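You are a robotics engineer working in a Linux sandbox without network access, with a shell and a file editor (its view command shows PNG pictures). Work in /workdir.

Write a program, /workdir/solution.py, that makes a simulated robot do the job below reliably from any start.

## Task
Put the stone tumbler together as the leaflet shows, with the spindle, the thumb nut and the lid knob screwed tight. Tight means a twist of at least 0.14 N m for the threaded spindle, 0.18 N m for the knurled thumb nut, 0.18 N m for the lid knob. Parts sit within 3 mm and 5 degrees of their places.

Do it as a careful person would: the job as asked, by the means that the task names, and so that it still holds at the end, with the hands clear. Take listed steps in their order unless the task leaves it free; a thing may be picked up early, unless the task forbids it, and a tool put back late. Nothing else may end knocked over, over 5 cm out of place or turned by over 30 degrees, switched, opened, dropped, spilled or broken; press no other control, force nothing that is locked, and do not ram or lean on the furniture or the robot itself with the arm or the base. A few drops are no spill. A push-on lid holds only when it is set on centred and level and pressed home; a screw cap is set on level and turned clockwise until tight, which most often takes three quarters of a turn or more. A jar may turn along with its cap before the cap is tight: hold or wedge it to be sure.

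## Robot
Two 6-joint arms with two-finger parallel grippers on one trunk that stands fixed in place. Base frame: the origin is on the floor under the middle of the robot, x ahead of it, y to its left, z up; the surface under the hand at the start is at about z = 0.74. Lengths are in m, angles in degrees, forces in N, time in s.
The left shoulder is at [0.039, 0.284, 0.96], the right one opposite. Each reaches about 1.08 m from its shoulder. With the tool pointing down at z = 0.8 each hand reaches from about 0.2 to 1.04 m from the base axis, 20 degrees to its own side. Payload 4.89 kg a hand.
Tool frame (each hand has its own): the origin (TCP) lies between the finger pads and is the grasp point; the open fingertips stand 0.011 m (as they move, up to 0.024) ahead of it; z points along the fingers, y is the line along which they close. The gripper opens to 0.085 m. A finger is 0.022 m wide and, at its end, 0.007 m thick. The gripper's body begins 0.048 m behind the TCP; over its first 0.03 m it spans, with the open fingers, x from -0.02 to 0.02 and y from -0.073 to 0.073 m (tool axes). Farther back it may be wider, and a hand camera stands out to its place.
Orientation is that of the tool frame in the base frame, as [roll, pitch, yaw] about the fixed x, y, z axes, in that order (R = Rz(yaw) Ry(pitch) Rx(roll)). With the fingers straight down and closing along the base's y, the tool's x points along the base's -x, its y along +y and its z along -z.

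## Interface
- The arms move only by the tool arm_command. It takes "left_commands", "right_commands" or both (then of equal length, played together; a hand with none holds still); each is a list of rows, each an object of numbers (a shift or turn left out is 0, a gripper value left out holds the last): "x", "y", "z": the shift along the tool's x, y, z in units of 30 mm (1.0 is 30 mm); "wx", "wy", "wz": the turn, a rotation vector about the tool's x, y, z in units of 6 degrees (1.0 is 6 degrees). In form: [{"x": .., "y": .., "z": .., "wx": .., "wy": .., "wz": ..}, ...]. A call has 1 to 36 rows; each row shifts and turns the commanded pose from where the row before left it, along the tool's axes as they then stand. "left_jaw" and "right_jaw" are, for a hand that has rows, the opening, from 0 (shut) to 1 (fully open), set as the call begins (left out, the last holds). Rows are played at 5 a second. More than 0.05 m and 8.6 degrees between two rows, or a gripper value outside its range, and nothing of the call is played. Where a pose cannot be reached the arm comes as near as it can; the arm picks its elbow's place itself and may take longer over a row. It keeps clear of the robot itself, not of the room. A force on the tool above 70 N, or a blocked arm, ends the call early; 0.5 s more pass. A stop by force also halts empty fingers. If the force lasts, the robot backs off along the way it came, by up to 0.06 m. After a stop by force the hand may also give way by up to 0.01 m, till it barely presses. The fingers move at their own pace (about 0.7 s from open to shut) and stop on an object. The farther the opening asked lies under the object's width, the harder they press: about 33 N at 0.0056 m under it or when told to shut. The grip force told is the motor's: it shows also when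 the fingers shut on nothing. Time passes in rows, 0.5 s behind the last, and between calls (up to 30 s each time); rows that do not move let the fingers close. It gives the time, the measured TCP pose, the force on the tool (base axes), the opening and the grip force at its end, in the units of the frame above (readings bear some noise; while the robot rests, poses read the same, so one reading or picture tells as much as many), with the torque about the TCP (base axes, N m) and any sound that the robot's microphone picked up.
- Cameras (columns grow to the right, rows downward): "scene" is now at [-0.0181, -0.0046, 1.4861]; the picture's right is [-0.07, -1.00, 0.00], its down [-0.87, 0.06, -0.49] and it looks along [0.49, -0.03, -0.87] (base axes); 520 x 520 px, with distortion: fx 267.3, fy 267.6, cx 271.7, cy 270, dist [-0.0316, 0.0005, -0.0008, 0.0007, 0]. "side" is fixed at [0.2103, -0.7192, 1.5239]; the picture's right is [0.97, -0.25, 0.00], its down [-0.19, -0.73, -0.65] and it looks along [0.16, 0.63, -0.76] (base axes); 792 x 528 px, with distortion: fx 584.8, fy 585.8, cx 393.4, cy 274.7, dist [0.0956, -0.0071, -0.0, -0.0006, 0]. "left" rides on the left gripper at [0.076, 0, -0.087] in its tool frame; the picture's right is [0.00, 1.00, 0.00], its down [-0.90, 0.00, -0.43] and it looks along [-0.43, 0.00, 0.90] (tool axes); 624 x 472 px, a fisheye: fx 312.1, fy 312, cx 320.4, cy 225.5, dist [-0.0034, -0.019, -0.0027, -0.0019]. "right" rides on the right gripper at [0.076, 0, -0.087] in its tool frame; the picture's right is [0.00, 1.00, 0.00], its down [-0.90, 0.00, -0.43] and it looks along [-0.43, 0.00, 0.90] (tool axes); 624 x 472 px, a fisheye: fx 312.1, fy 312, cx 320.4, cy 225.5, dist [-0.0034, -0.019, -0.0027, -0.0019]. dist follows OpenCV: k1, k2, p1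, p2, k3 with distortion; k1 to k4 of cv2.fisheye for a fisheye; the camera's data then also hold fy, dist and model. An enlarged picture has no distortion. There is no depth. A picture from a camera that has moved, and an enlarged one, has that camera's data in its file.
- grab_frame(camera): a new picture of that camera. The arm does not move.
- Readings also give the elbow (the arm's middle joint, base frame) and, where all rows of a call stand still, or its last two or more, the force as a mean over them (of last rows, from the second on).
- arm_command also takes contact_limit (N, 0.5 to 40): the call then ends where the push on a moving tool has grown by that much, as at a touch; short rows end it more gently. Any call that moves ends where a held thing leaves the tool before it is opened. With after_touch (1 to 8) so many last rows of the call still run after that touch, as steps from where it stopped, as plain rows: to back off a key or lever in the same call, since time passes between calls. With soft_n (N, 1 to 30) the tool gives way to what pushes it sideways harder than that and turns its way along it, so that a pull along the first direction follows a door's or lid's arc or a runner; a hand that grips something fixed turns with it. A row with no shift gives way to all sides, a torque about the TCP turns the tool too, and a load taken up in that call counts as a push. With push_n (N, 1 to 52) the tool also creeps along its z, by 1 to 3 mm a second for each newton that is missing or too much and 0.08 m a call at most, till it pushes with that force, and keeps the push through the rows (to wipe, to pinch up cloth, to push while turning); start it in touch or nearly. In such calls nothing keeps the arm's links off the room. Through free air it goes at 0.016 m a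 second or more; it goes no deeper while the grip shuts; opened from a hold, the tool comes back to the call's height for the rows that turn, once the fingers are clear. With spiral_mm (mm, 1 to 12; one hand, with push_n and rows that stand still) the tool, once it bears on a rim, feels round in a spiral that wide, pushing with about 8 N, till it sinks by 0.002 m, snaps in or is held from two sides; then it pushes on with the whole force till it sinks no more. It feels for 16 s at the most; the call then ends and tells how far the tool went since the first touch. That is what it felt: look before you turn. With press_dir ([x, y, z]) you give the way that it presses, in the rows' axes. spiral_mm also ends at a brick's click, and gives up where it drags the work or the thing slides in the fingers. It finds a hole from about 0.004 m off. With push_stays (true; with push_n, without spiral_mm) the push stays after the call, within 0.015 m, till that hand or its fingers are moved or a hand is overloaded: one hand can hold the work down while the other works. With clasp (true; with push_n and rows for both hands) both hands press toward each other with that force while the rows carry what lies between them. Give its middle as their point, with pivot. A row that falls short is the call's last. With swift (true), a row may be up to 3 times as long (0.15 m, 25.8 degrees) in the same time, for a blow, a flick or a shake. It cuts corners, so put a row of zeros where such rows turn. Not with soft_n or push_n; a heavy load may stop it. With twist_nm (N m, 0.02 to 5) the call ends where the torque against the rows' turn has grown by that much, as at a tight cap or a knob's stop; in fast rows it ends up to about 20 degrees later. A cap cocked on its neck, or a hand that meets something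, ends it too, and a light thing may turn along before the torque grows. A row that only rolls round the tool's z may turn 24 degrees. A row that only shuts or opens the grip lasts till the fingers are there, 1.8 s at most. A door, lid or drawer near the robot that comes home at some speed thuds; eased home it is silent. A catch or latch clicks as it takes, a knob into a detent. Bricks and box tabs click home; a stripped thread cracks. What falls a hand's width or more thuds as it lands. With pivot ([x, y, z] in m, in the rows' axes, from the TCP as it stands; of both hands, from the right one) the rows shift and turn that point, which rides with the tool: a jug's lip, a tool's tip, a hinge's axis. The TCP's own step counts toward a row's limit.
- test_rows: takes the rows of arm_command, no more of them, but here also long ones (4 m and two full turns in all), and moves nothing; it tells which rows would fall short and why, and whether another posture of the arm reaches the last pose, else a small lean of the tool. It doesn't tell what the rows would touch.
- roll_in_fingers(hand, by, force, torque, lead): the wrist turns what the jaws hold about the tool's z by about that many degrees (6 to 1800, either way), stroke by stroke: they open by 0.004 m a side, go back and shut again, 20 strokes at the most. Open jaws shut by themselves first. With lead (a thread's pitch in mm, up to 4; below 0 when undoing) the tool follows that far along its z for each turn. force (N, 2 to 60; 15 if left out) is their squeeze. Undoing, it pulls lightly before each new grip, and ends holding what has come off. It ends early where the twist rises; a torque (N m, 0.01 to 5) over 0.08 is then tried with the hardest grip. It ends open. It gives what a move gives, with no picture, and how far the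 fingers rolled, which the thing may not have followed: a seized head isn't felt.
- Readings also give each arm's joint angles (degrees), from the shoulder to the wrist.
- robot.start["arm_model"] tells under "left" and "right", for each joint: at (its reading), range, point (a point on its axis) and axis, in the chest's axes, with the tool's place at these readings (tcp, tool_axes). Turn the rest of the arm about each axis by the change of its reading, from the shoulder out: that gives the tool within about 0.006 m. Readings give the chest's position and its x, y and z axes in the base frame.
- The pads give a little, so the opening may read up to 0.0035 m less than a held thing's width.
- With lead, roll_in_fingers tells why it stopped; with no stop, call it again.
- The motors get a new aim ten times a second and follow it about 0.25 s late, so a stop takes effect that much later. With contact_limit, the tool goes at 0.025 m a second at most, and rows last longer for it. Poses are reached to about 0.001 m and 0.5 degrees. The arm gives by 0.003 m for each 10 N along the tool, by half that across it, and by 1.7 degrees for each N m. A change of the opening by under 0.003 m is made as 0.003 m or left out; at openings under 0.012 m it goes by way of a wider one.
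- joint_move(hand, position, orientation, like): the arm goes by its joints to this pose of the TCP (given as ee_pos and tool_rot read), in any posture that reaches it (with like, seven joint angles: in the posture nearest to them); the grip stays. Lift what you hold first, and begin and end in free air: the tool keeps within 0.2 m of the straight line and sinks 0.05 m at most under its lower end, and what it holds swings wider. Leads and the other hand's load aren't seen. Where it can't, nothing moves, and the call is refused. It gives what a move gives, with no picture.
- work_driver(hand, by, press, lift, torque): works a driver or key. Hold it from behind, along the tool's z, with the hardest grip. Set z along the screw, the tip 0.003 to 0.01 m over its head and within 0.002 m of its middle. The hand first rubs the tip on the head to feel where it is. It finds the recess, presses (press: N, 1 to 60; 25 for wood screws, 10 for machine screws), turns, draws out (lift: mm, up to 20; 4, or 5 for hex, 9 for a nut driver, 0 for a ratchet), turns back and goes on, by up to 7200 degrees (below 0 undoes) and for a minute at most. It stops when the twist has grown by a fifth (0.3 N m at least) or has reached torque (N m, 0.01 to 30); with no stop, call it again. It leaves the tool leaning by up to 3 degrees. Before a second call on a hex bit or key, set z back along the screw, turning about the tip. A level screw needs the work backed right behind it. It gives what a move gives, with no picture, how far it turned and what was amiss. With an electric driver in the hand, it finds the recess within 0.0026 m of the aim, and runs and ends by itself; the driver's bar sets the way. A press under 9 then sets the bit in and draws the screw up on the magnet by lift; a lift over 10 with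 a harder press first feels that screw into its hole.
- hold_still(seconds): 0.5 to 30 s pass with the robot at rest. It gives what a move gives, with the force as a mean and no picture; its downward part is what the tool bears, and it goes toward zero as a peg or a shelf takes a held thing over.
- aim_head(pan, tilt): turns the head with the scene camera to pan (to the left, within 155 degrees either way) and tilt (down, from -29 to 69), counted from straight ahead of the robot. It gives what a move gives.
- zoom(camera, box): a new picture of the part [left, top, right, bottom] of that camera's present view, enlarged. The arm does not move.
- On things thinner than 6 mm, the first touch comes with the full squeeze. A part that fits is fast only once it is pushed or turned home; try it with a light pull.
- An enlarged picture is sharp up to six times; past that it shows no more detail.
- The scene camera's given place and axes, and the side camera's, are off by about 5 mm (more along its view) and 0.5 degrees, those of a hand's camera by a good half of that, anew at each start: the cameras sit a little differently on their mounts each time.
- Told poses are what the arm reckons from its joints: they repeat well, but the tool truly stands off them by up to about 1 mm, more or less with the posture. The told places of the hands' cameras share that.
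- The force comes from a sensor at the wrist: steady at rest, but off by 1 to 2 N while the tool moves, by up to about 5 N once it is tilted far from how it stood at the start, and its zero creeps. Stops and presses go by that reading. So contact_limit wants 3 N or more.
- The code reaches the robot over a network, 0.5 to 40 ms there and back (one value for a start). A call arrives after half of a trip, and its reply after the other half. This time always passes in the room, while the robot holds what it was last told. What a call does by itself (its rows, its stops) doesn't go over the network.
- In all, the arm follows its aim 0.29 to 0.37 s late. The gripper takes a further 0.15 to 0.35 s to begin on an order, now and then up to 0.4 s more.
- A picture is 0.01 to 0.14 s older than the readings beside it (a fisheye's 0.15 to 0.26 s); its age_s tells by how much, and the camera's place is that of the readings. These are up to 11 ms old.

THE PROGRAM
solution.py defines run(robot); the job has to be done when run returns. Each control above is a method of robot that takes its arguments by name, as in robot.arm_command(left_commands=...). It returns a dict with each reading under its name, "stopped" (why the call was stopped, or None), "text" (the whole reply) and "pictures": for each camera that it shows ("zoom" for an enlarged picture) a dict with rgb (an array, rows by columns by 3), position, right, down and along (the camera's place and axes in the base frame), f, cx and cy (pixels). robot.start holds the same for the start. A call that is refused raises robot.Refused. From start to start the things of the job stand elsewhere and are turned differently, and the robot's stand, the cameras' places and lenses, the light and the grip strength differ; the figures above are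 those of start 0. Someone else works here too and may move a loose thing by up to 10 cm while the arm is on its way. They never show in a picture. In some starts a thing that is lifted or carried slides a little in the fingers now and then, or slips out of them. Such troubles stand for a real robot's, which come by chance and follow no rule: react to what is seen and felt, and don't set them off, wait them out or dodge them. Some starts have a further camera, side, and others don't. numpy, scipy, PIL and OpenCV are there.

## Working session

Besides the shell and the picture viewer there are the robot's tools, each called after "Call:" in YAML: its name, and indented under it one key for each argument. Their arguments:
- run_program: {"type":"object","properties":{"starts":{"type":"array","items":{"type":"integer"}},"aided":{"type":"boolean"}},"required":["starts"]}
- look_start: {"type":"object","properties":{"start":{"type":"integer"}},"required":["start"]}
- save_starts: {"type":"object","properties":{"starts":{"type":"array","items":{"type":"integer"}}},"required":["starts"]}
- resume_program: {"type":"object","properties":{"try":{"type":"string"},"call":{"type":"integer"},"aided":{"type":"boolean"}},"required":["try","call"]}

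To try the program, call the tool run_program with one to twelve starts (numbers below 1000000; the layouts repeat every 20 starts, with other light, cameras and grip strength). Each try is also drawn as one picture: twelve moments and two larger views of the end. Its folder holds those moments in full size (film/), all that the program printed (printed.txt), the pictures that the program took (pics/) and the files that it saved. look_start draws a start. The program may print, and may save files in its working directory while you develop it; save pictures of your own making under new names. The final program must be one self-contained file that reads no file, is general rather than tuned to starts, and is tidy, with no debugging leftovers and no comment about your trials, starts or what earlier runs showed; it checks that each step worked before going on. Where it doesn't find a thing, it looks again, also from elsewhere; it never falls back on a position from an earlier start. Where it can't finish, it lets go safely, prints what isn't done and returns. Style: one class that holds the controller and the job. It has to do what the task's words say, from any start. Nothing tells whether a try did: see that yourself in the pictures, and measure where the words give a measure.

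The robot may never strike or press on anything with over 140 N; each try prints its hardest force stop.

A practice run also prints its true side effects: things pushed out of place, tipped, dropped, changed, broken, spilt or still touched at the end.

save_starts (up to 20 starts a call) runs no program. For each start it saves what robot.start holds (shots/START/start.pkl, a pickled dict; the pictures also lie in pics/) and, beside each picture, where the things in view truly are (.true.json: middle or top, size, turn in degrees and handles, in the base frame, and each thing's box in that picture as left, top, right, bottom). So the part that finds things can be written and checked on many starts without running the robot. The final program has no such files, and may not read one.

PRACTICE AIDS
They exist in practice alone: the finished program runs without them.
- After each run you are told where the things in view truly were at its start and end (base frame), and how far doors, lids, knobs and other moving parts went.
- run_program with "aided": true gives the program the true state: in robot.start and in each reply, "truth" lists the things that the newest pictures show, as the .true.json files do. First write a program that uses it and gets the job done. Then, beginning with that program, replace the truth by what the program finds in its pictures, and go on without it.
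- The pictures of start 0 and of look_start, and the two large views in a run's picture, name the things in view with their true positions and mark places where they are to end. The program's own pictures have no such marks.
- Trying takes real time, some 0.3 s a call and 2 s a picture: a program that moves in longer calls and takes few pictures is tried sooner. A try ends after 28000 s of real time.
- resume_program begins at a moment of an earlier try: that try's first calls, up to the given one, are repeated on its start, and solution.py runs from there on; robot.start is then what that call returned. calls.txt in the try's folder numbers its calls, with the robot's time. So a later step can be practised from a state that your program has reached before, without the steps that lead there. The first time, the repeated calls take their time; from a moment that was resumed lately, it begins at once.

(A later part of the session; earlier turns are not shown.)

View /workdir/start0/pics/000_scene.png

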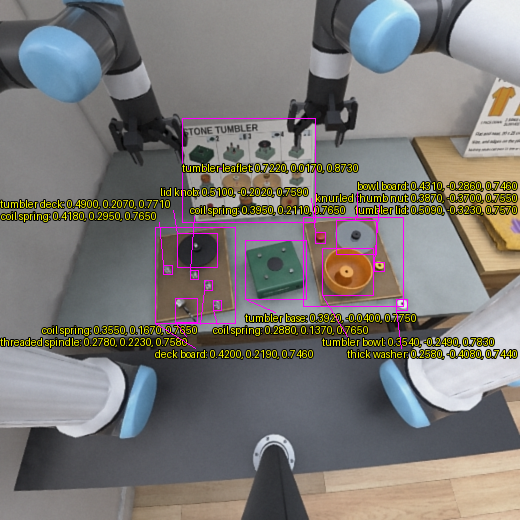

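View /workdir/my/all_a.png

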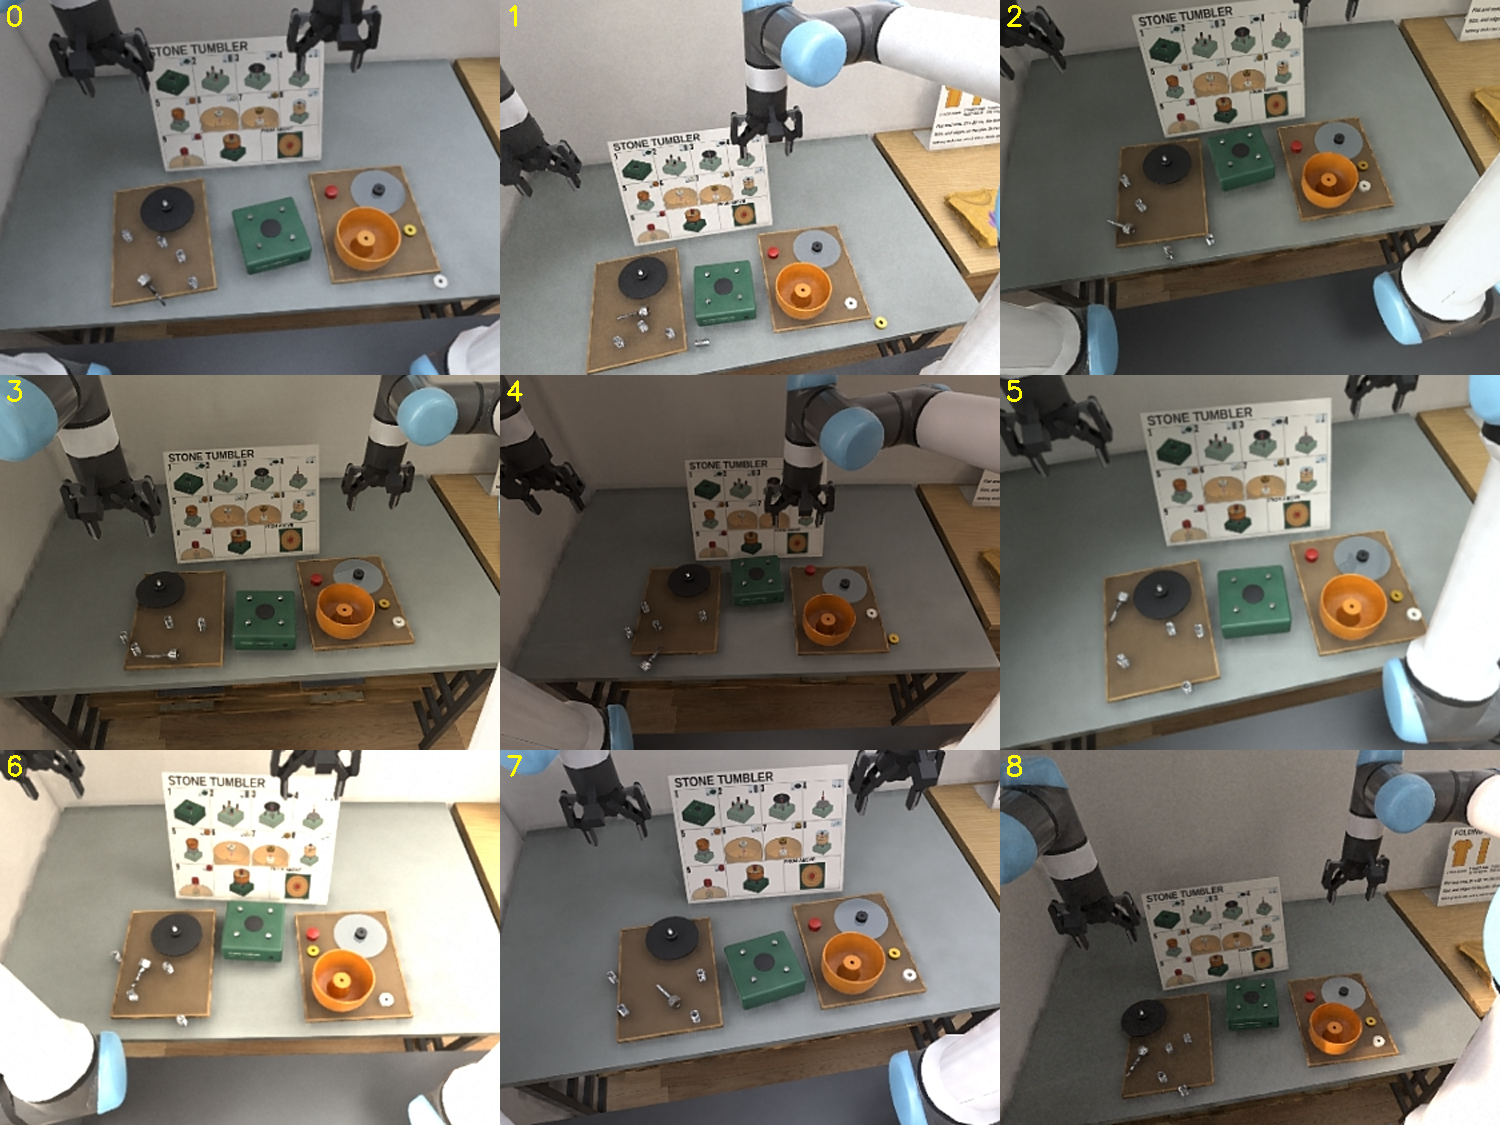

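```bash
cd /workdir; for i in 1 2 3 4 5 6 7 8 9 10 11; do echo "=== e$i"; cat dev/e$i.py; done; for r in runs/*; do echo $r $(ls $r/pics | grep png | tr '\n' ' '); done
```

```text
=== e1
def run(robot):
    b=B(robot)
    T={t['name']:t for t in b.truth}
    # leaflet from the head
    for box in ([180,135,250,190],[245,130,315,190],[185,165,255,225],[250,165,320,225]):
        b.zoom('scene',box)
    c=np.array(T['tumbler deck']['centre'])
    r=b.go('left',[0.40,0.21,0.95],DOWN)
    print(r['text']); print(r['pictures'].keys())
    b.pic('left')
    sp=np.array(T['threaded spindle']['centre'])
    b.go('left',sp+[0,0,0.08],DOWN)
    b.pic('left'); b.zoomat('left',sp,0.06)
    b.go('left',c+[-0.02,0,0.09],DOWN)
    b.pic('left'); b.zoomat('left',c,0.08)
    # low view of the deck
    R=Rz(0)@Ry(-45)@DOWN
    b.go('left',c+[-0.13,0,0.12],R)
    b.go('left',c+[-0.13,0,0.07],R)
    b.pic('left'); b.zoomat('left',c,0.08)
    b.go('left',c+[-0.1,0,0.15],DOWN)
    c=np.array(T['tumbler base']['centre'])
    b.go('right',c+[0,0,0.25],DOWN)
    b.go('right',c+[0,0,0.12],DOWN)
    b.pic('right'); b.zoomat('right',c+[0,0,0.03],0.08)
    b.go('right',c+[0,0,0.2],DOWN)
    c=np.array(T['tumbler bowl']['centre'])
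    b.go('right',c+[0,0,0.15],DOWN)
    b.pic('right'); b.zoomat('right',c+[0,0,0.0],0.10)
    c=np.array(T['tumbler lid']['centre'])
    b.go('right',c+[0,0,0.12],DOWN)
    b.pic('right'); b.zoomat('right',c+[0,0,0.0],0.10)
=== e2
def run(robot):
    b=B(robot)
    T={t['name']:t for t in b.truth}
    base=T['tumbler base']; c=np.array(T['tumbler deck']['centre'])
    b.go('left',[0.42,0.21,1.0],DOWN)
    # finger reach at several openings
    for w in (0.085,0.06,0.04,0.027,0.018,0.006):
        b.go('left',[0.40,0.40,0.80],DOWN,jaw=w)
        b.go('left',[0.40,0.40,0.772],DOWN)
        r=b.go('left',[0.40,0.40,0.745],DOWN,contact_limit=4,step=0.002)
        print('W',w,b.s['left_grip_width'],b.s['left_ee_pos'],b.s['left_force'])
    b.go('left',[0.40,0.40,0.90],DOWN,jaw=0.05)
    b.go('left',[c[0],c[1],0.90],DOWN)
    b.go('left',[c[0],c[1],0.791],DOWN)
    b.jaw('left',0)
    b.pic('left')
    b.go('left',[c[0],c[1],0.85],DOWN)
    b.go('left',[0.42,0.15,1.05],DOWN)
    r=b.call('hold_still',seconds=1); print(r['left_force'],r['left_moment'])
    b.go('right',[0.42,-0.25,1.05],DOWN)
    b.go('left',[0.42,0.10,1.05],Rx(-60)@DOWN)
    b.go('right',[0.42,-0.10,1.05],Rx(60)@Rz(90)@DOWN@Ry(-30))
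    b.pic('right'); b.zoomat('right',b.pose('left')[0],0.10)
    b.zoomat('scene',b.pose('left')[0],0.12)
    b.zoomat('side',b.pose('left')[0],0.12)
=== e3
def run(robot):
    b=B(robot)
    T={t['name']:t for t in b.truth}
    base=T['tumbler base']; c=np.array(base['centre']); yaw=(base['yaw']+45)%90-45
    pegs=[c[:2]+(Rz(yaw)@np.array([i,j,0])*0.038)[:2] for i,j in((1,-1),(-1,-1),(1,1),(-1,1))]
    b.go('right',[0.42,-0.30,1.05],DOWN)
    for t,pg in zip(b.T('spring'),pegs):
        s=t['centre']
        b.go('left',[s[0],s[1],0.88],DOWN,jaw=0.04)
        b.go('left',[s[0],s[1],0.787],DOWN)
        b.jaw('left',0.0)
        b.go('left',[s[0],s[1],0.89],DOWN)
        b.go('left',[pg[0],pg[1],0.89],DOWN)
        b.go('left',[pg[0],pg[1],0.856],DOWN)
        b.zoomat('left',[pg[0],pg[1],0.83],0.04)
        b.go('left',[pg[0],pg[1],0.83],DOWN,contact_limit=5,step=0.002)
        b.jaw('left',0.035)
        b.go('left',[pg[0],pg[1],0.89],DOWN)
    b.zoomat('side',c+[0,0,0.04],0.12)
    print(b.T('spring'))
    d=T['tumbler deck']; s=d['centre']; dy=(yaw-d['yaw']+45)%90-45
    b.go('left',[s[0],s[1],0.88],DOWN,jaw=0.05)
    b.go('left',[s[0],s[1],0.791],DOWN)
    b.jaw('left',0)
    b.go('left',[s[0],s[1],0.90],DOWN)
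    R=Rz(dy)@DOWN
    b.go('left',[c[0],c[1],0.90],R)
    b.go('left',[c[0],c[1],0.88],R)
    b.go('left',[c[0],c[1],0.85],R,contact_limit=8,step=0.002)
    b.jaw('left',0.05)
    b.go('left',[c[0],c[1],0.95],DOWN)
    b.zoomat('side',c+[0,0,0.04],0.12)
    print(b.T('spring'),b.T('tumbler deck'))
=== e4
def run(robot):
    b=B(robot)
    b.go('right',[0.42,-0.30,1.05],DOWN)
    # how commanded and measured poses relate
    p=np.array([0.35,0.2,0.95])
    for i in range(3):
        b.go('left',p,DOWN)
    r=b.call('hold_still',seconds=1); print(b.pose('left')[0],b.s['left_tool_rot'])
    for i in range(4):
        b.call('arm_command',left_commands=[{'x':0.}]); print('zero row',b.pose('left')[0],b.s['left_tool_rot'])
    for i in range(4):
        b.call('arm_command',left_commands=[{'x':0.01}]); print('0.3mm',b.pose('left')[0],b.s['left_tool_rot'])
    for i in range(3):
        b.call('arm_command',left_commands=[{'z':1.0}]); print('down',b.pose('left')[0],b.s['left_tool_rot'])
        b.call('arm_command',left_commands=[{'z':-1.0}]); print('up',b.pose('left')[0],b.s['left_tool_rot'])
    sp=b.T('spindle')[0]; print(sp)
    b.go('left',np.array(sp['centre'])+[0.04,0,0.08],DOWN)
    b.zoomat('left',sp['centre'],0.06)
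    b.go('left',np.array(sp['centre'])+[0,-0.04,0.08],Rz(-90)@DOWN)
    b.zoomat('left',sp['centre'],0.06)
=== e5
def run(robot):
    b=B(robot)
    sp=b.T('spindle')[0]; c=np.array(sp['centre']); az=np.radians(-142); el=np.radians(-10)
    a=np.array([np.cos(az)*np.cos(el),np.sin(az)*np.cos(el),np.sin(el)])
    head=c-a*0.032
    x=-a; y=np.cross([0,0,-1],x); y/=np.linalg.norm(y); z=np.cross(x,y); R=np.c_[x,y,z]
    print(R)
    g=head-z*0.0155
    b.go('left',[0.35,0.22,0.92],DOWN,jaw=0.045)
    b.go('left',g-z*0.08,Rz(-142)@DOWN)
    b.go('left',g-z*0.04,R)
    b.go('left',g,R,contact_limit=5)
    b.jaw('left',0)
    b.go('left',g+[0,0,0.12],R)
    b.pic('left')
    H=np.array([0.42,0.17,0.90])
    RL=Rx(-45)@Rz(-90)@DOWN; RR=Rx(45)@Rz(90)@DOWN
    b.go('left',H-RL[:,2]*0.0155,RL)
    a=-RL[:,0]
    b.go('right',[0.42,-0.1,1.05],Rz(90)@DOWN,jaw=0.03)
    b.go('right',H+a*0.12,RR)
    b.pic('right'); b.zoomat('right',H+a*0.03,0.06)
    b.zoomat('scene',H+a*0.03,0.08)
    b.go('right',H+a*0.048,RR,contact_limit=5)
    b.pic('right')
    b.zoomat('scene',H+a*0.03,0.08)
    b.jaw('right',0)
    b.jaw('left',0.05)
    print(b.s['text'])
    b.go('left',H-RL[:,2]*0.08,RL)
    b.pic('right'); b.zoomat('right',H+a*0.02,0.05); b.zoomat('left',H+a*0.02,0.06)
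    print(b.T('spindle'),b.pose('right'))
    b.go('left',[0.40,0.35,1.0],DOWN)
    b.go('right',[0.393,0.05,0.98],DOWN)
    b.go('right',[0.393,-0.04,0.98],DOWN)
    b.pic('right')
    print(b.T('spindle'),b.pose('right'))
=== e6
def st(b,h,name):
    b.pic('side')
    t=b.T(name)[0]; print('   ',t['name'],t['centre'],t['yaw'],t['tilt'],'| deck',b.T('tumbler deck')[0]['centre'],b.T('tumbler deck')[0]['yaw'],'base',b.T('tumbler base')[0]['centre'],b.T('tumbler base')[0]['yaw'])
def run(robot):
    b=B(robot); h='right'
    c=np.array([0.3935,-0.040,0])
    r=b.go(h,[0.393,0.05,0.98],DOWN,ang=5); print(r['text'] if r['stopped'] else '')
    b.go(h,c+[0,0,0.98],DOWN); st(b,h,'spindle')
    if b.s['right_grip_width']<0.003: return
    b.go(h,c+[0,0,0.93],DOWN)
    b.go(h,c+[0,0,0.90],DOWN,contact_limit=4,step=0.002)
    st(b,h,'spindle')
    r=b.call('arm_command',right_commands=[{'x':0.}]*5,push_n=5); b.cmd[h]=b.pose(h); print(b.pose(h)[0],b.s['right_force'],r['stopped'])
    st(b,h,'spindle')
    for i in range(6):
        r=b.roll(h,by=360,force=15,lead=1.25,torque=0.07)
        if i==0: print(r['text'])
        st(b,h,'spindle')
=== e7
def st(b,h,name):
    b.pic('side')
    t=b.T(name)[0]; print('   ',t['name'],t['centre'],t['yaw'],t['tilt'],'| deck',b.T('tumbler deck')[0]['centre'],b.T('tumbler deck')[0]['yaw'],'base',b.T('tumbler base')[0]['centre'],b.T('tumbler base')[0]['yaw'])
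def run(robot):
    b=B(robot)
    sp=b.T('spindle')[0]; c=np.array(sp['centre']); az=np.radians(-142); el=np.radians(-10)
    a=np.array([np.cos(az)*np.cos(el),np.sin(az)*np.cos(el),np.sin(el)])
    head=c-a*0.032
    x=-a; y=np.cross([0,0,-1],x); y/=np.linalg.norm(y); z=np.cross(x,y); R=np.c_[x,y,z]
    print(R)
    g=head-z*0.0155
    b.go('left',[0.35,0.22,0.92],DOWN,jaw=0.045)
    b.go('left',g-z*0.08,Rz(-142)@DOWN)
    b.go('left',g-z*0.04,R)
    b.go('left',g,R,contact_limit=5)
    b.jaw('left',0)
    b.go('left',g+[0,0,0.12],R)
    H=np.array([0.42,0.17,0.90])
    RL=Rx(-45)@Rz(-90)@DOWN; RR=Rx(45)@Rz(90)@DOWN
    b.go('left',H-RL[:,2]*0.0155,RL)
    a=-RL[:,0]
    b.go('right',[0.42,-0.1,1.05],Rz(90)@DOWN,jaw=0.03)
    b.go('right',H+a*0.12,RR)
    b.go('right',H+a*0.048,RR,contact_limit=5)
    b.jaw('right',0)
    b.jaw('left',0.05)
    b.go('left',H-RL[:,2]*0.08,RL)
    print(b.T('spindle'),b.pose('right'))
    b.go('left',[0.40,0.35,1.0],DOWN)

    h='right'
    c=np.array([0.3935,-0.040,0])
    r=b.go(h,[0.393,0.05,0.98],DOWN,ang=5); print(r['text'] if r['stopped'] else '')
    b.go(h,c+[0,0,0.98],DOWN); st(b,h,'spindle')
    if b.s['right_grip_width']<0.003: return
    b.go(h,c+[0,0,0.93],DOWN)
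    b.go(h,c+[0,0,0.90],DOWN,contact_limit=4,step=0.002)
    st(b,h,'spindle')
    r=b.call('arm_command',right_commands=[{'x':0.}]*5,push_n=5); b.cmd[h]=b.pose(h); print(b.pose(h)[0],b.s['right_force'],r['stopped'])
    st(b,h,'spindle')
    for i in range(6):
        r=b.roll(h,by=360,force=15,lead=1.25,torque=0.07)
        if i==0: print(r['text'])
        st(b,h,'spindle')
=== e8
def st(b,h,name):
    b.pic('side')
    t=b.T(name)[0]; print('   ',t['name'],t['centre'],t['yaw'],t['tilt'],'| deck',b.T('tumbler deck')[0]['centre'],b.T('tumbler deck')[0]['yaw'],b.T('tumbler deck')[0]['tilt'],'base',b.T('tumbler base')[0]['centre'],b.T('tumbler base')[0]['yaw'])
def curve(b,h,name,p,n,da,y0=0):
    for i in range(1,n+1):
        b.go(h,p,Rz(y0-da*i)@DOWN,hold=2)
        if 'heard' in b.last: print('HEARD',b.last['heard'])
        if i%2==0: st(b,h,name)
def run(robot):
    b=B(robot); h='right'
    c=np.array([0.3925,-0.040,0.9095])
    b.go(h,c,DOWN,jaw=0.016)
    b.jaw(h,0); print(b.s['right_moment'])
    curve(b,h,'spindle',c,10,4)
    b.jaw(h,0.04,3); print(b.s['right_moment']); st(b,h,'spindle')
    b.go(h,c,DOWN)
    b.go(h,c-[0,0,0.03],DOWN,contact_limit=4,step=0.002)
    c[2]=b.pose(h)[0][2]+0.0015
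    b.go(h,c,DOWN)
    b.jaw(h,0); print(b.s['right_moment']); b.pic('right')
    curve(b,h,'spindle',c,16,4)
    b.jaw(h,0.04,3); print(b.s['right_moment']); st(b,h,'spindle')
=== e9
def st(b,h,name):
    b.pic('side')
    t=b.T(name)[0]; print('   ',t['name'],t['centre'],t['yaw'],t['tilt'],t['foot_top_z'],'| deck',b.T('tumbler deck')[0]['centre'],b.T('tumbler deck')[0]['yaw'],b.T('tumbler deck')[0]['tilt'],'base',b.T('tumbler base')[0]['centre'],b.T('tumbler base')[0]['yaw'])
def V(c,z): return np.array([c[0],c[1],z])
def run(robot):
    b=B(robot); h='right'
    c=np.array([0.392,-0.0395,0])
    b.go(h,V(c,0.99),DOWN)
    b.zoomat(h,V(c,0.91),0.04)
    s=np.array(b.T('tumbler bowl')[0]['centre'])
    b.go(h,V(s,0.99),DOWN,jaw=0.03)
    b.go(h,V(s,0.84),DOWN)
    b.go(h,V(s,0.79),DOWN,contact_limit=4,step=0.002)
    b.go(h,V(s,0.87),DOWN)
    off=np.array([0,-0.0662,0])
    b.go(h,V(s,0.87)+off,DOWN,jaw=0.02)
    b.go(h,V(s,0.822)+off,DOWN,contact_limit=5)
    b.jaw(h,0)
    b.go(h,V(s,1.025)+off,DOWN)
    st(b,h,'tumbler bowl'); b.pic(h)
    t=np.array(b.T('tumbler bowl')[0]['centre']); off=b.pose(h)[0]-t; off[2]=0; print(off)
    b.go(h,V(c,1.025)+off,DOWN)
    b.go(h,V(c,0.975)+off,DOWN,contact_limit=4)
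    b.pic(h); b.zoomat(h,V(c,0.935),0.04)
    b.go(h,V(c,0.90)+off,DOWN,contact_limit=4,step=0.004)
    st(b,h,'tumbler bowl')
    b.jaw(h,0.02)
    b.go(h,V(c,0.99)+off,DOWN)
    st(b,h,'tumbler bowl')
    s=np.array(b.T('washer')[0]['centre'])
    b.go(h,V(s,0.99),DOWN,jaw=0.045)
    b.go(h,V(s,0.765),DOWN)
    b.jaw(h,0)
    b.go(h,V(s,0.97),DOWN)
    b.go(h,V(c,0.97),DOWN)
    b.zoomat(h,V(c,0.94),0.04)
    b.go(h,V(c,0.90),DOWN,contact_limit=4,step=0.004)
    b.jaw(h,0.04)
    b.go(h,V(c,0.99),DOWN)
    st(b,h,'washer'); b.zoomat(h,V(c,0.91),0.04)
    s=np.array(b.T('thumb nut')[0]['centre'])
    b.go(h,V(s,0.99),DOWN,jaw=0.04)
    b.go(h,V(s,0.775),DOWN)
    b.jaw(h,0)
    b.go(h,V(s,0.97),DOWN)
    b.go(h,V(c,0.97),DOWN)
    b.zoomat(h,V(c,0.94),0.04)
    b.go(h,V(c,0.90),DOWN,contact_limit=4,step=0.004)
    st(b,h,'thumb nut')
=== e10
def run(robot):
    b=B(robot)
    def test(h,way,full=False):
        rows=b.rows(h,way,step=1,ang=170)
        r=robot.test_rows(**{h+'_commands':rows})
        if full: print({k:v for k,v in r.items() if k not in('text','truth')})
        return r['text'].replace('\n',' | ')
    for i,(x,y) in enumerate([(0.258,-0.408),(0.257,-0.354),(0.301,-0.402),(0.317,-0.425),(0.234,-0.297),(0.26,-0.232),(0.3,-0.3)]):
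        for yaw in (0,90,-90,160):
            R=Rz(yaw)@DOWN
            print(x,y,yaw,test('right',[([0.45,y,0.95],R),([0.45,y,0.8],R),([x,y,0.8],R),([x,y,0.765],R)],i==0 and yaw==0))
    b.go('right',[0.55,-0.55,1.1],DOWN)
    for x,y in [(0.258,-0.408),(0.257,-0.354),(0.317,-0.425),(0.2,-0.45)]:
        for yaw in (0,-60):
            R=Rz(yaw)@DOWN
            print('L',x,y,yaw,test('left',[([0.4,0,1.0],R),([x,y,0.95],R),([x,y,0.765],R)]))
=== e11
def st(b,h,name):
    b.pic('side')
    t=b.T(name)[0]; print('   ',t['name'],t['centre'],t['yaw'],t['tilt'],t['foot_top_z'],'| deck',b.T('tumbler deck')[0]['centre'],b.T('tumbler deck')[0]['yaw'],b.T('tumbler deck')[0]['tilt'],'base',b.T('tumbler base')[0]['centre'],b.T('tumbler base')[0]['yaw'],'bowl',b.T('tumbler bowl')[0]['yaw'])
def V(c,z): return np.array([c[0],c[1],z])
def screw(b,h,c,name,w,n):
    for i in range(n):
        z=b.pose(h)[0][2]
        if i: 
            b.jaw(h,w+0.012)
        b.go(h,V(c,z),b.pose(h)[1]) 
        j=b.s[h+'_joint angles'][6]; back=-(j+130)
        k=int(np.ceil(abs(back)/23)); b.call('arm_command',**{h+'_commands':[{'wz':back/k/6}]*k})
        b.jaw(h,0); m0=b.s[h+'_moment']
        r=b.call('arm_command',**{h+'_commands':[{'wz':20/6}]*14},push_n=4,twist_nm=0.08); b.cmd[h]=b.pose(h)
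        print('stroke',r['time_s'],b.pose(h)[0],b.s[h+'_tool_rot'],b.s[h+'_joint angles'][6],b.s[h+'_force'],m0,b.s[h+'_moment'],b.s[h+'_grip_width'],r['stopped'],r.get('heard'))
        st(b,h,name)
        if r['stopped']: return
def tight(b,h,c,name,w,n):
    b.jaw(h,w+0.012); z=b.pose(h)[0][2]
    j=b.s[h+'_joint angles'][6]; back=-(j-30)
    k=int(np.ceil(abs(back)/23)); b.call('arm_command',**{h+'_commands':[{'wz':back/k/6}]*k}); b.cmd[h]=b.pose(h)
    b.go(h,V(c,z),DOWN); print(b.s[h+'_moment']); b.jaw(h,0)
    for i in range(n):
        r=b.call('arm_command',**{h+'_commands':[{'wz':1.}]+[{'x':0.}]*2},push_n=6); b.cmd[h]=b.pose(h)
        print('tight',r['time_s'],b.pose(h)[0],b.s[h+'_joint angles'][6],b.s[h+'_force'],b.s[h+'_moment'],b.s[h+'_grip_width'],r['stopped'],r.get('heard'))
        if i%2: st(b,h,name)
    b.jaw(h,w+0.012); print(b.s[h+'_moment']);st(b,h,name)
def run(robot):
    b=B(robot); h='right'
    c=np.array([0.392,-0.0395,0])
    s=np.array(b.T('washer')[0]['centre'])
    R=Rz(-25)@Ry(22)@DOWN
    b.go(h,[0.38,-0.40,0.99],DOWN,jaw=0.045)
    b.go(h,[0.33,-0.42,0.93],R)
    g=V(s,0.7455)-R[:,2]*0.0165+[0,0,0.0045]
    b.go(h,g-R[:,2]*0.06,R)
    b.go(h,g,R,contact_limit=4)
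    b.jaw(h,0); off=b.pose(h)[0]-V(s,0.7445)
    b.go(h,g-R[:,2]*0.1,R)
    b.go(h,[0.36,-0.40,0.97],R)
    b.go(h,V(c,0.95)+off,R); st(b,h,'washer')
    b.zoomat(h,V(c,0.94),0.04)
    b.go(h,V(c,0.88)+off,R,contact_limit=4,step=0.004)
    b.jaw(h,0.04)
    b.go(h,V(c,0.99),R); b.go(h,V(c,0.99),DOWN)
    st(b,h,'washer')
    s=np.array(b.T('thumb nut')[0]['centre'])
    b.go(h,V(s,0.99),DOWN,jaw=0.04)
    b.go(h,V(s,0.775),DOWN)
    b.jaw(h,0)
    b.go(h,V(s,0.97),DOWN)
    b.go(h,V(c,0.97),DOWN)
    b.go(h,V(c,0.90),DOWN,contact_limit=4,step=0.004)
    st(b,h,'thumb nut')
    screw(b,h,c,'thumb nut',0.028,10)
    tight(b,h,c,'thumb nut',0.028,8)
    b.go(h,V(c,0.99),DOWN)
    b.zoomat(h,V(c,0.91),0.04)
    s=np.array(b.T('tumbler lid')[0]['centre'])
    b.go(h,V(s,0.99),DOWN,jaw=0.045)
    b.go(h,V(s,0.7775),DOWN,contact_limit=5)
    b.jaw(h,0)
    b.go(h,V(s,0.98),DOWN)
    b.go(h,V(c,0.98),DOWN);b.zoomat(h,V(c,0.94),0.04)
    b.go(h,V(c,0.92),DOWN,contact_limit=4,step=0.004)
    b.jaw(h,0.045)
    b.go(h,V(c,0.99),DOWN);b.zoomat(h,V(c,0.92),0.04)
    st(b,h,'tumbler lid')
    s=np.array(b.T('knob')[0]['centre'])
    b.go(h,V(s,0.99),DOWN,jaw=0.045)
    b.go(h,V(s,0.777),DOWN)
    b.jaw(h,0)
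    b.go(h,V(s,0.98),DOWN)
    b.go(h,V(c,0.98),DOWN);b.zoomat(h,V(c,0.94),0.04)
    b.go(h,V(c,0.92),DOWN,contact_limit=4,step=0.004)
    st(b,h,'knob')
    screw(b,h,c,'knob',0.032,14)
    tight(b,h,c,'knob',0.032,8)
    b.go(h,V(c,1.02),DOWN);b.zoomat(h,V(c,0.92),0.08); b.zoomat('side',V(c,0.87),0.15)
runs/002_start0 000_left.png 000_right.png 000_scene.png 000_side.png 001_zoom.png 002_zoom.png 003_zoom.png 004_zoom.png 005_zoom.png 006_zoom.png 007_left.png
runs/003_start0 000_left.png 000_right.png 000_scene.png 000_side.png 001_zoom.png 002_zoom.png 003_zoom.png 004_zoom.png 006_left.png 008_left.png 009_zoom.png 012_left.png 013_zoom.png 016_left.png 017_zoom.png 022_right.png 023_zoom.png 026_right.png 027_zoom.png 030_right.png 031_zoom.png
runs/004_start0 000_left.png 000_right.png 000_scene.png 000_side.png 029_left.png 039_right.png 040_zoom.png 041_zoom.png 042_zoom.png
runs/005_start0 000_left.png 000_right.png 000_scene.png 000_side.png 010_zoom.png 022_zoom.png 035_zoom.png 047_zoom.png 052_zoom.png 065_zoom.png
runs/006_start0 066_zoom.png 067_left.png 068_right.png 069_scene.png 070_side.png 094_zoom.png 097_zoom.png
runs/007_start0 067_zoom.png 068_left.png 069_right.png 070_scene.png 071_side.png 080_left.png 085_right.png 086_zoom.png 087_zoom.png 090_right.png 091_zoom.png 095_right.png 096_zoom.png 097_zoom.png 102_right.png
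runs/008_start0 103_right.png 104_left.png 105_scene.png 106_side.png 110_side.png 112_side.png 114_side.png 116_side.png 119_side.png 121_side.png 123_side.png 126_side.png
runs/009_start0 101_left.png 102_right.png 103_scene.png 104_side.png 107_side.png
runs/010_start0 067_zoom.png 068_left.png 069_right.png 070_scene.png 071_side.png 094_side.png 097_side.png 099_side.png 102_side.png 105_side.png 108_side.png 111_side.png 114_side.png 117_side.png
runs/011_start0 118_side.png 119_left.png 120_right.png 121_scene.png 126_side.png 129_side.png 132_side.png 135_side.png 138_side.png 141_side.png 146_right.png 149_side.png 152_side.png 155_side.png 159_side.png 162_side.png 165_side.png 168_side.png 171_side.png 173_side.png
runs/012_start0 175_side.png 176_left.png 177_right.png 178_scene.png 180_zoom.png 189_side.png 190_right.png 194_right.png 195_zoom.png 197_side.png 200_side.png 206_zoom.png 210_side.png 211_zoom.png 218_zoom.png 220_side.png
runs/013_start0 000_left.png 000_right.png 000_scene.png 000_side.png
runs/014_start0 202_side.png 203_left.png 204_right.png 205_scene.png 214_side.png 215_zoom.png 221_side.png 228_side.png 234_side.png 240_side.png 247_side.png 253_side.png 259_side.png 266_side.png 272_side.png 279_side.png 285_side.png 292_side.png 295_side.png 299_side.png 302_side.png 304_side.png 306_zoom.png 312_zoom.png 317_zoom.png 318_side.png 324_zoom.png 326_side.png 331_side.png 338_side.png 344_side.png 350_side.png 357_side.png 364_side.png 367_side.png 370_side.png 373_side.png 375_side.png 377_zoom.png 378_zoom.png
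```

```bash
cd /workdir; cat dev/mont.py; S=0.8 python3 dev/mont.py my/m1.png 3 runs/003_start0/pics/006_left.png runs/003_start0/pics/009_zoom.png runs/003_start0/pics/013_zoom.png runs/003_start0/pics/023_zoom.png runs/003_start0/pics/027_zoom.png runs/003_start0/pics/031_zoom.png runs/004_start0/pics/040_zoom.png runs/005_start0/pics/010_zoom.png runs/005_start0/pics/047_zoom.png; S=0.8 python3 dev/mont.py my/m2.png 3 runs/006_start0/pics/094_zoom.png runs/007_start0/pics/086_zoom.png runs/007_start0/pics/096_zoom.png runs/012_start0/pics/180_zoom.png runs/012_start0/pics/195_zoom.png runs/012_start0/pics/218_zoom.png runs/014_start0/pics/312_zoom.png runs/014_start0/pics/324_zoom.png runs/014_start0/pics/377_zoom.png
```

```text
import sys,cv2,numpy as np
out=sys.argv[1]; cols=int(sys.argv[2]); fs=sys.argv[3:]
import os
sc=float(os.environ.get('S',1))
ims=[]
for f in fs:
    im=cv2.imread(f)
    if sc!=1: im=cv2.resize(im,None,fx=sc,fy=sc,interpolation=cv2.INTER_AREA if sc<1 else cv2.INTER_CUBIC)
    cv2.putText(im,os.path.basename(f)[:-4],(4,16),0,0.5,(0,255,255),1); ims.append(im)
H=max(i.shape[0] for i in ims);W=max(i.shape[1] for i in ims)
ims=[cv2.copyMakeBorder(i,0,H-i.shape[0],0,W-i.shape[1],0) for i in ims]
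while len(ims)%cols: ims.append(ims[0]*0)
cv2.imwrite(out,np.vstack([np.hstack(ims[i:i+cols]) for i in range(0,len(ims),cols)]))
```

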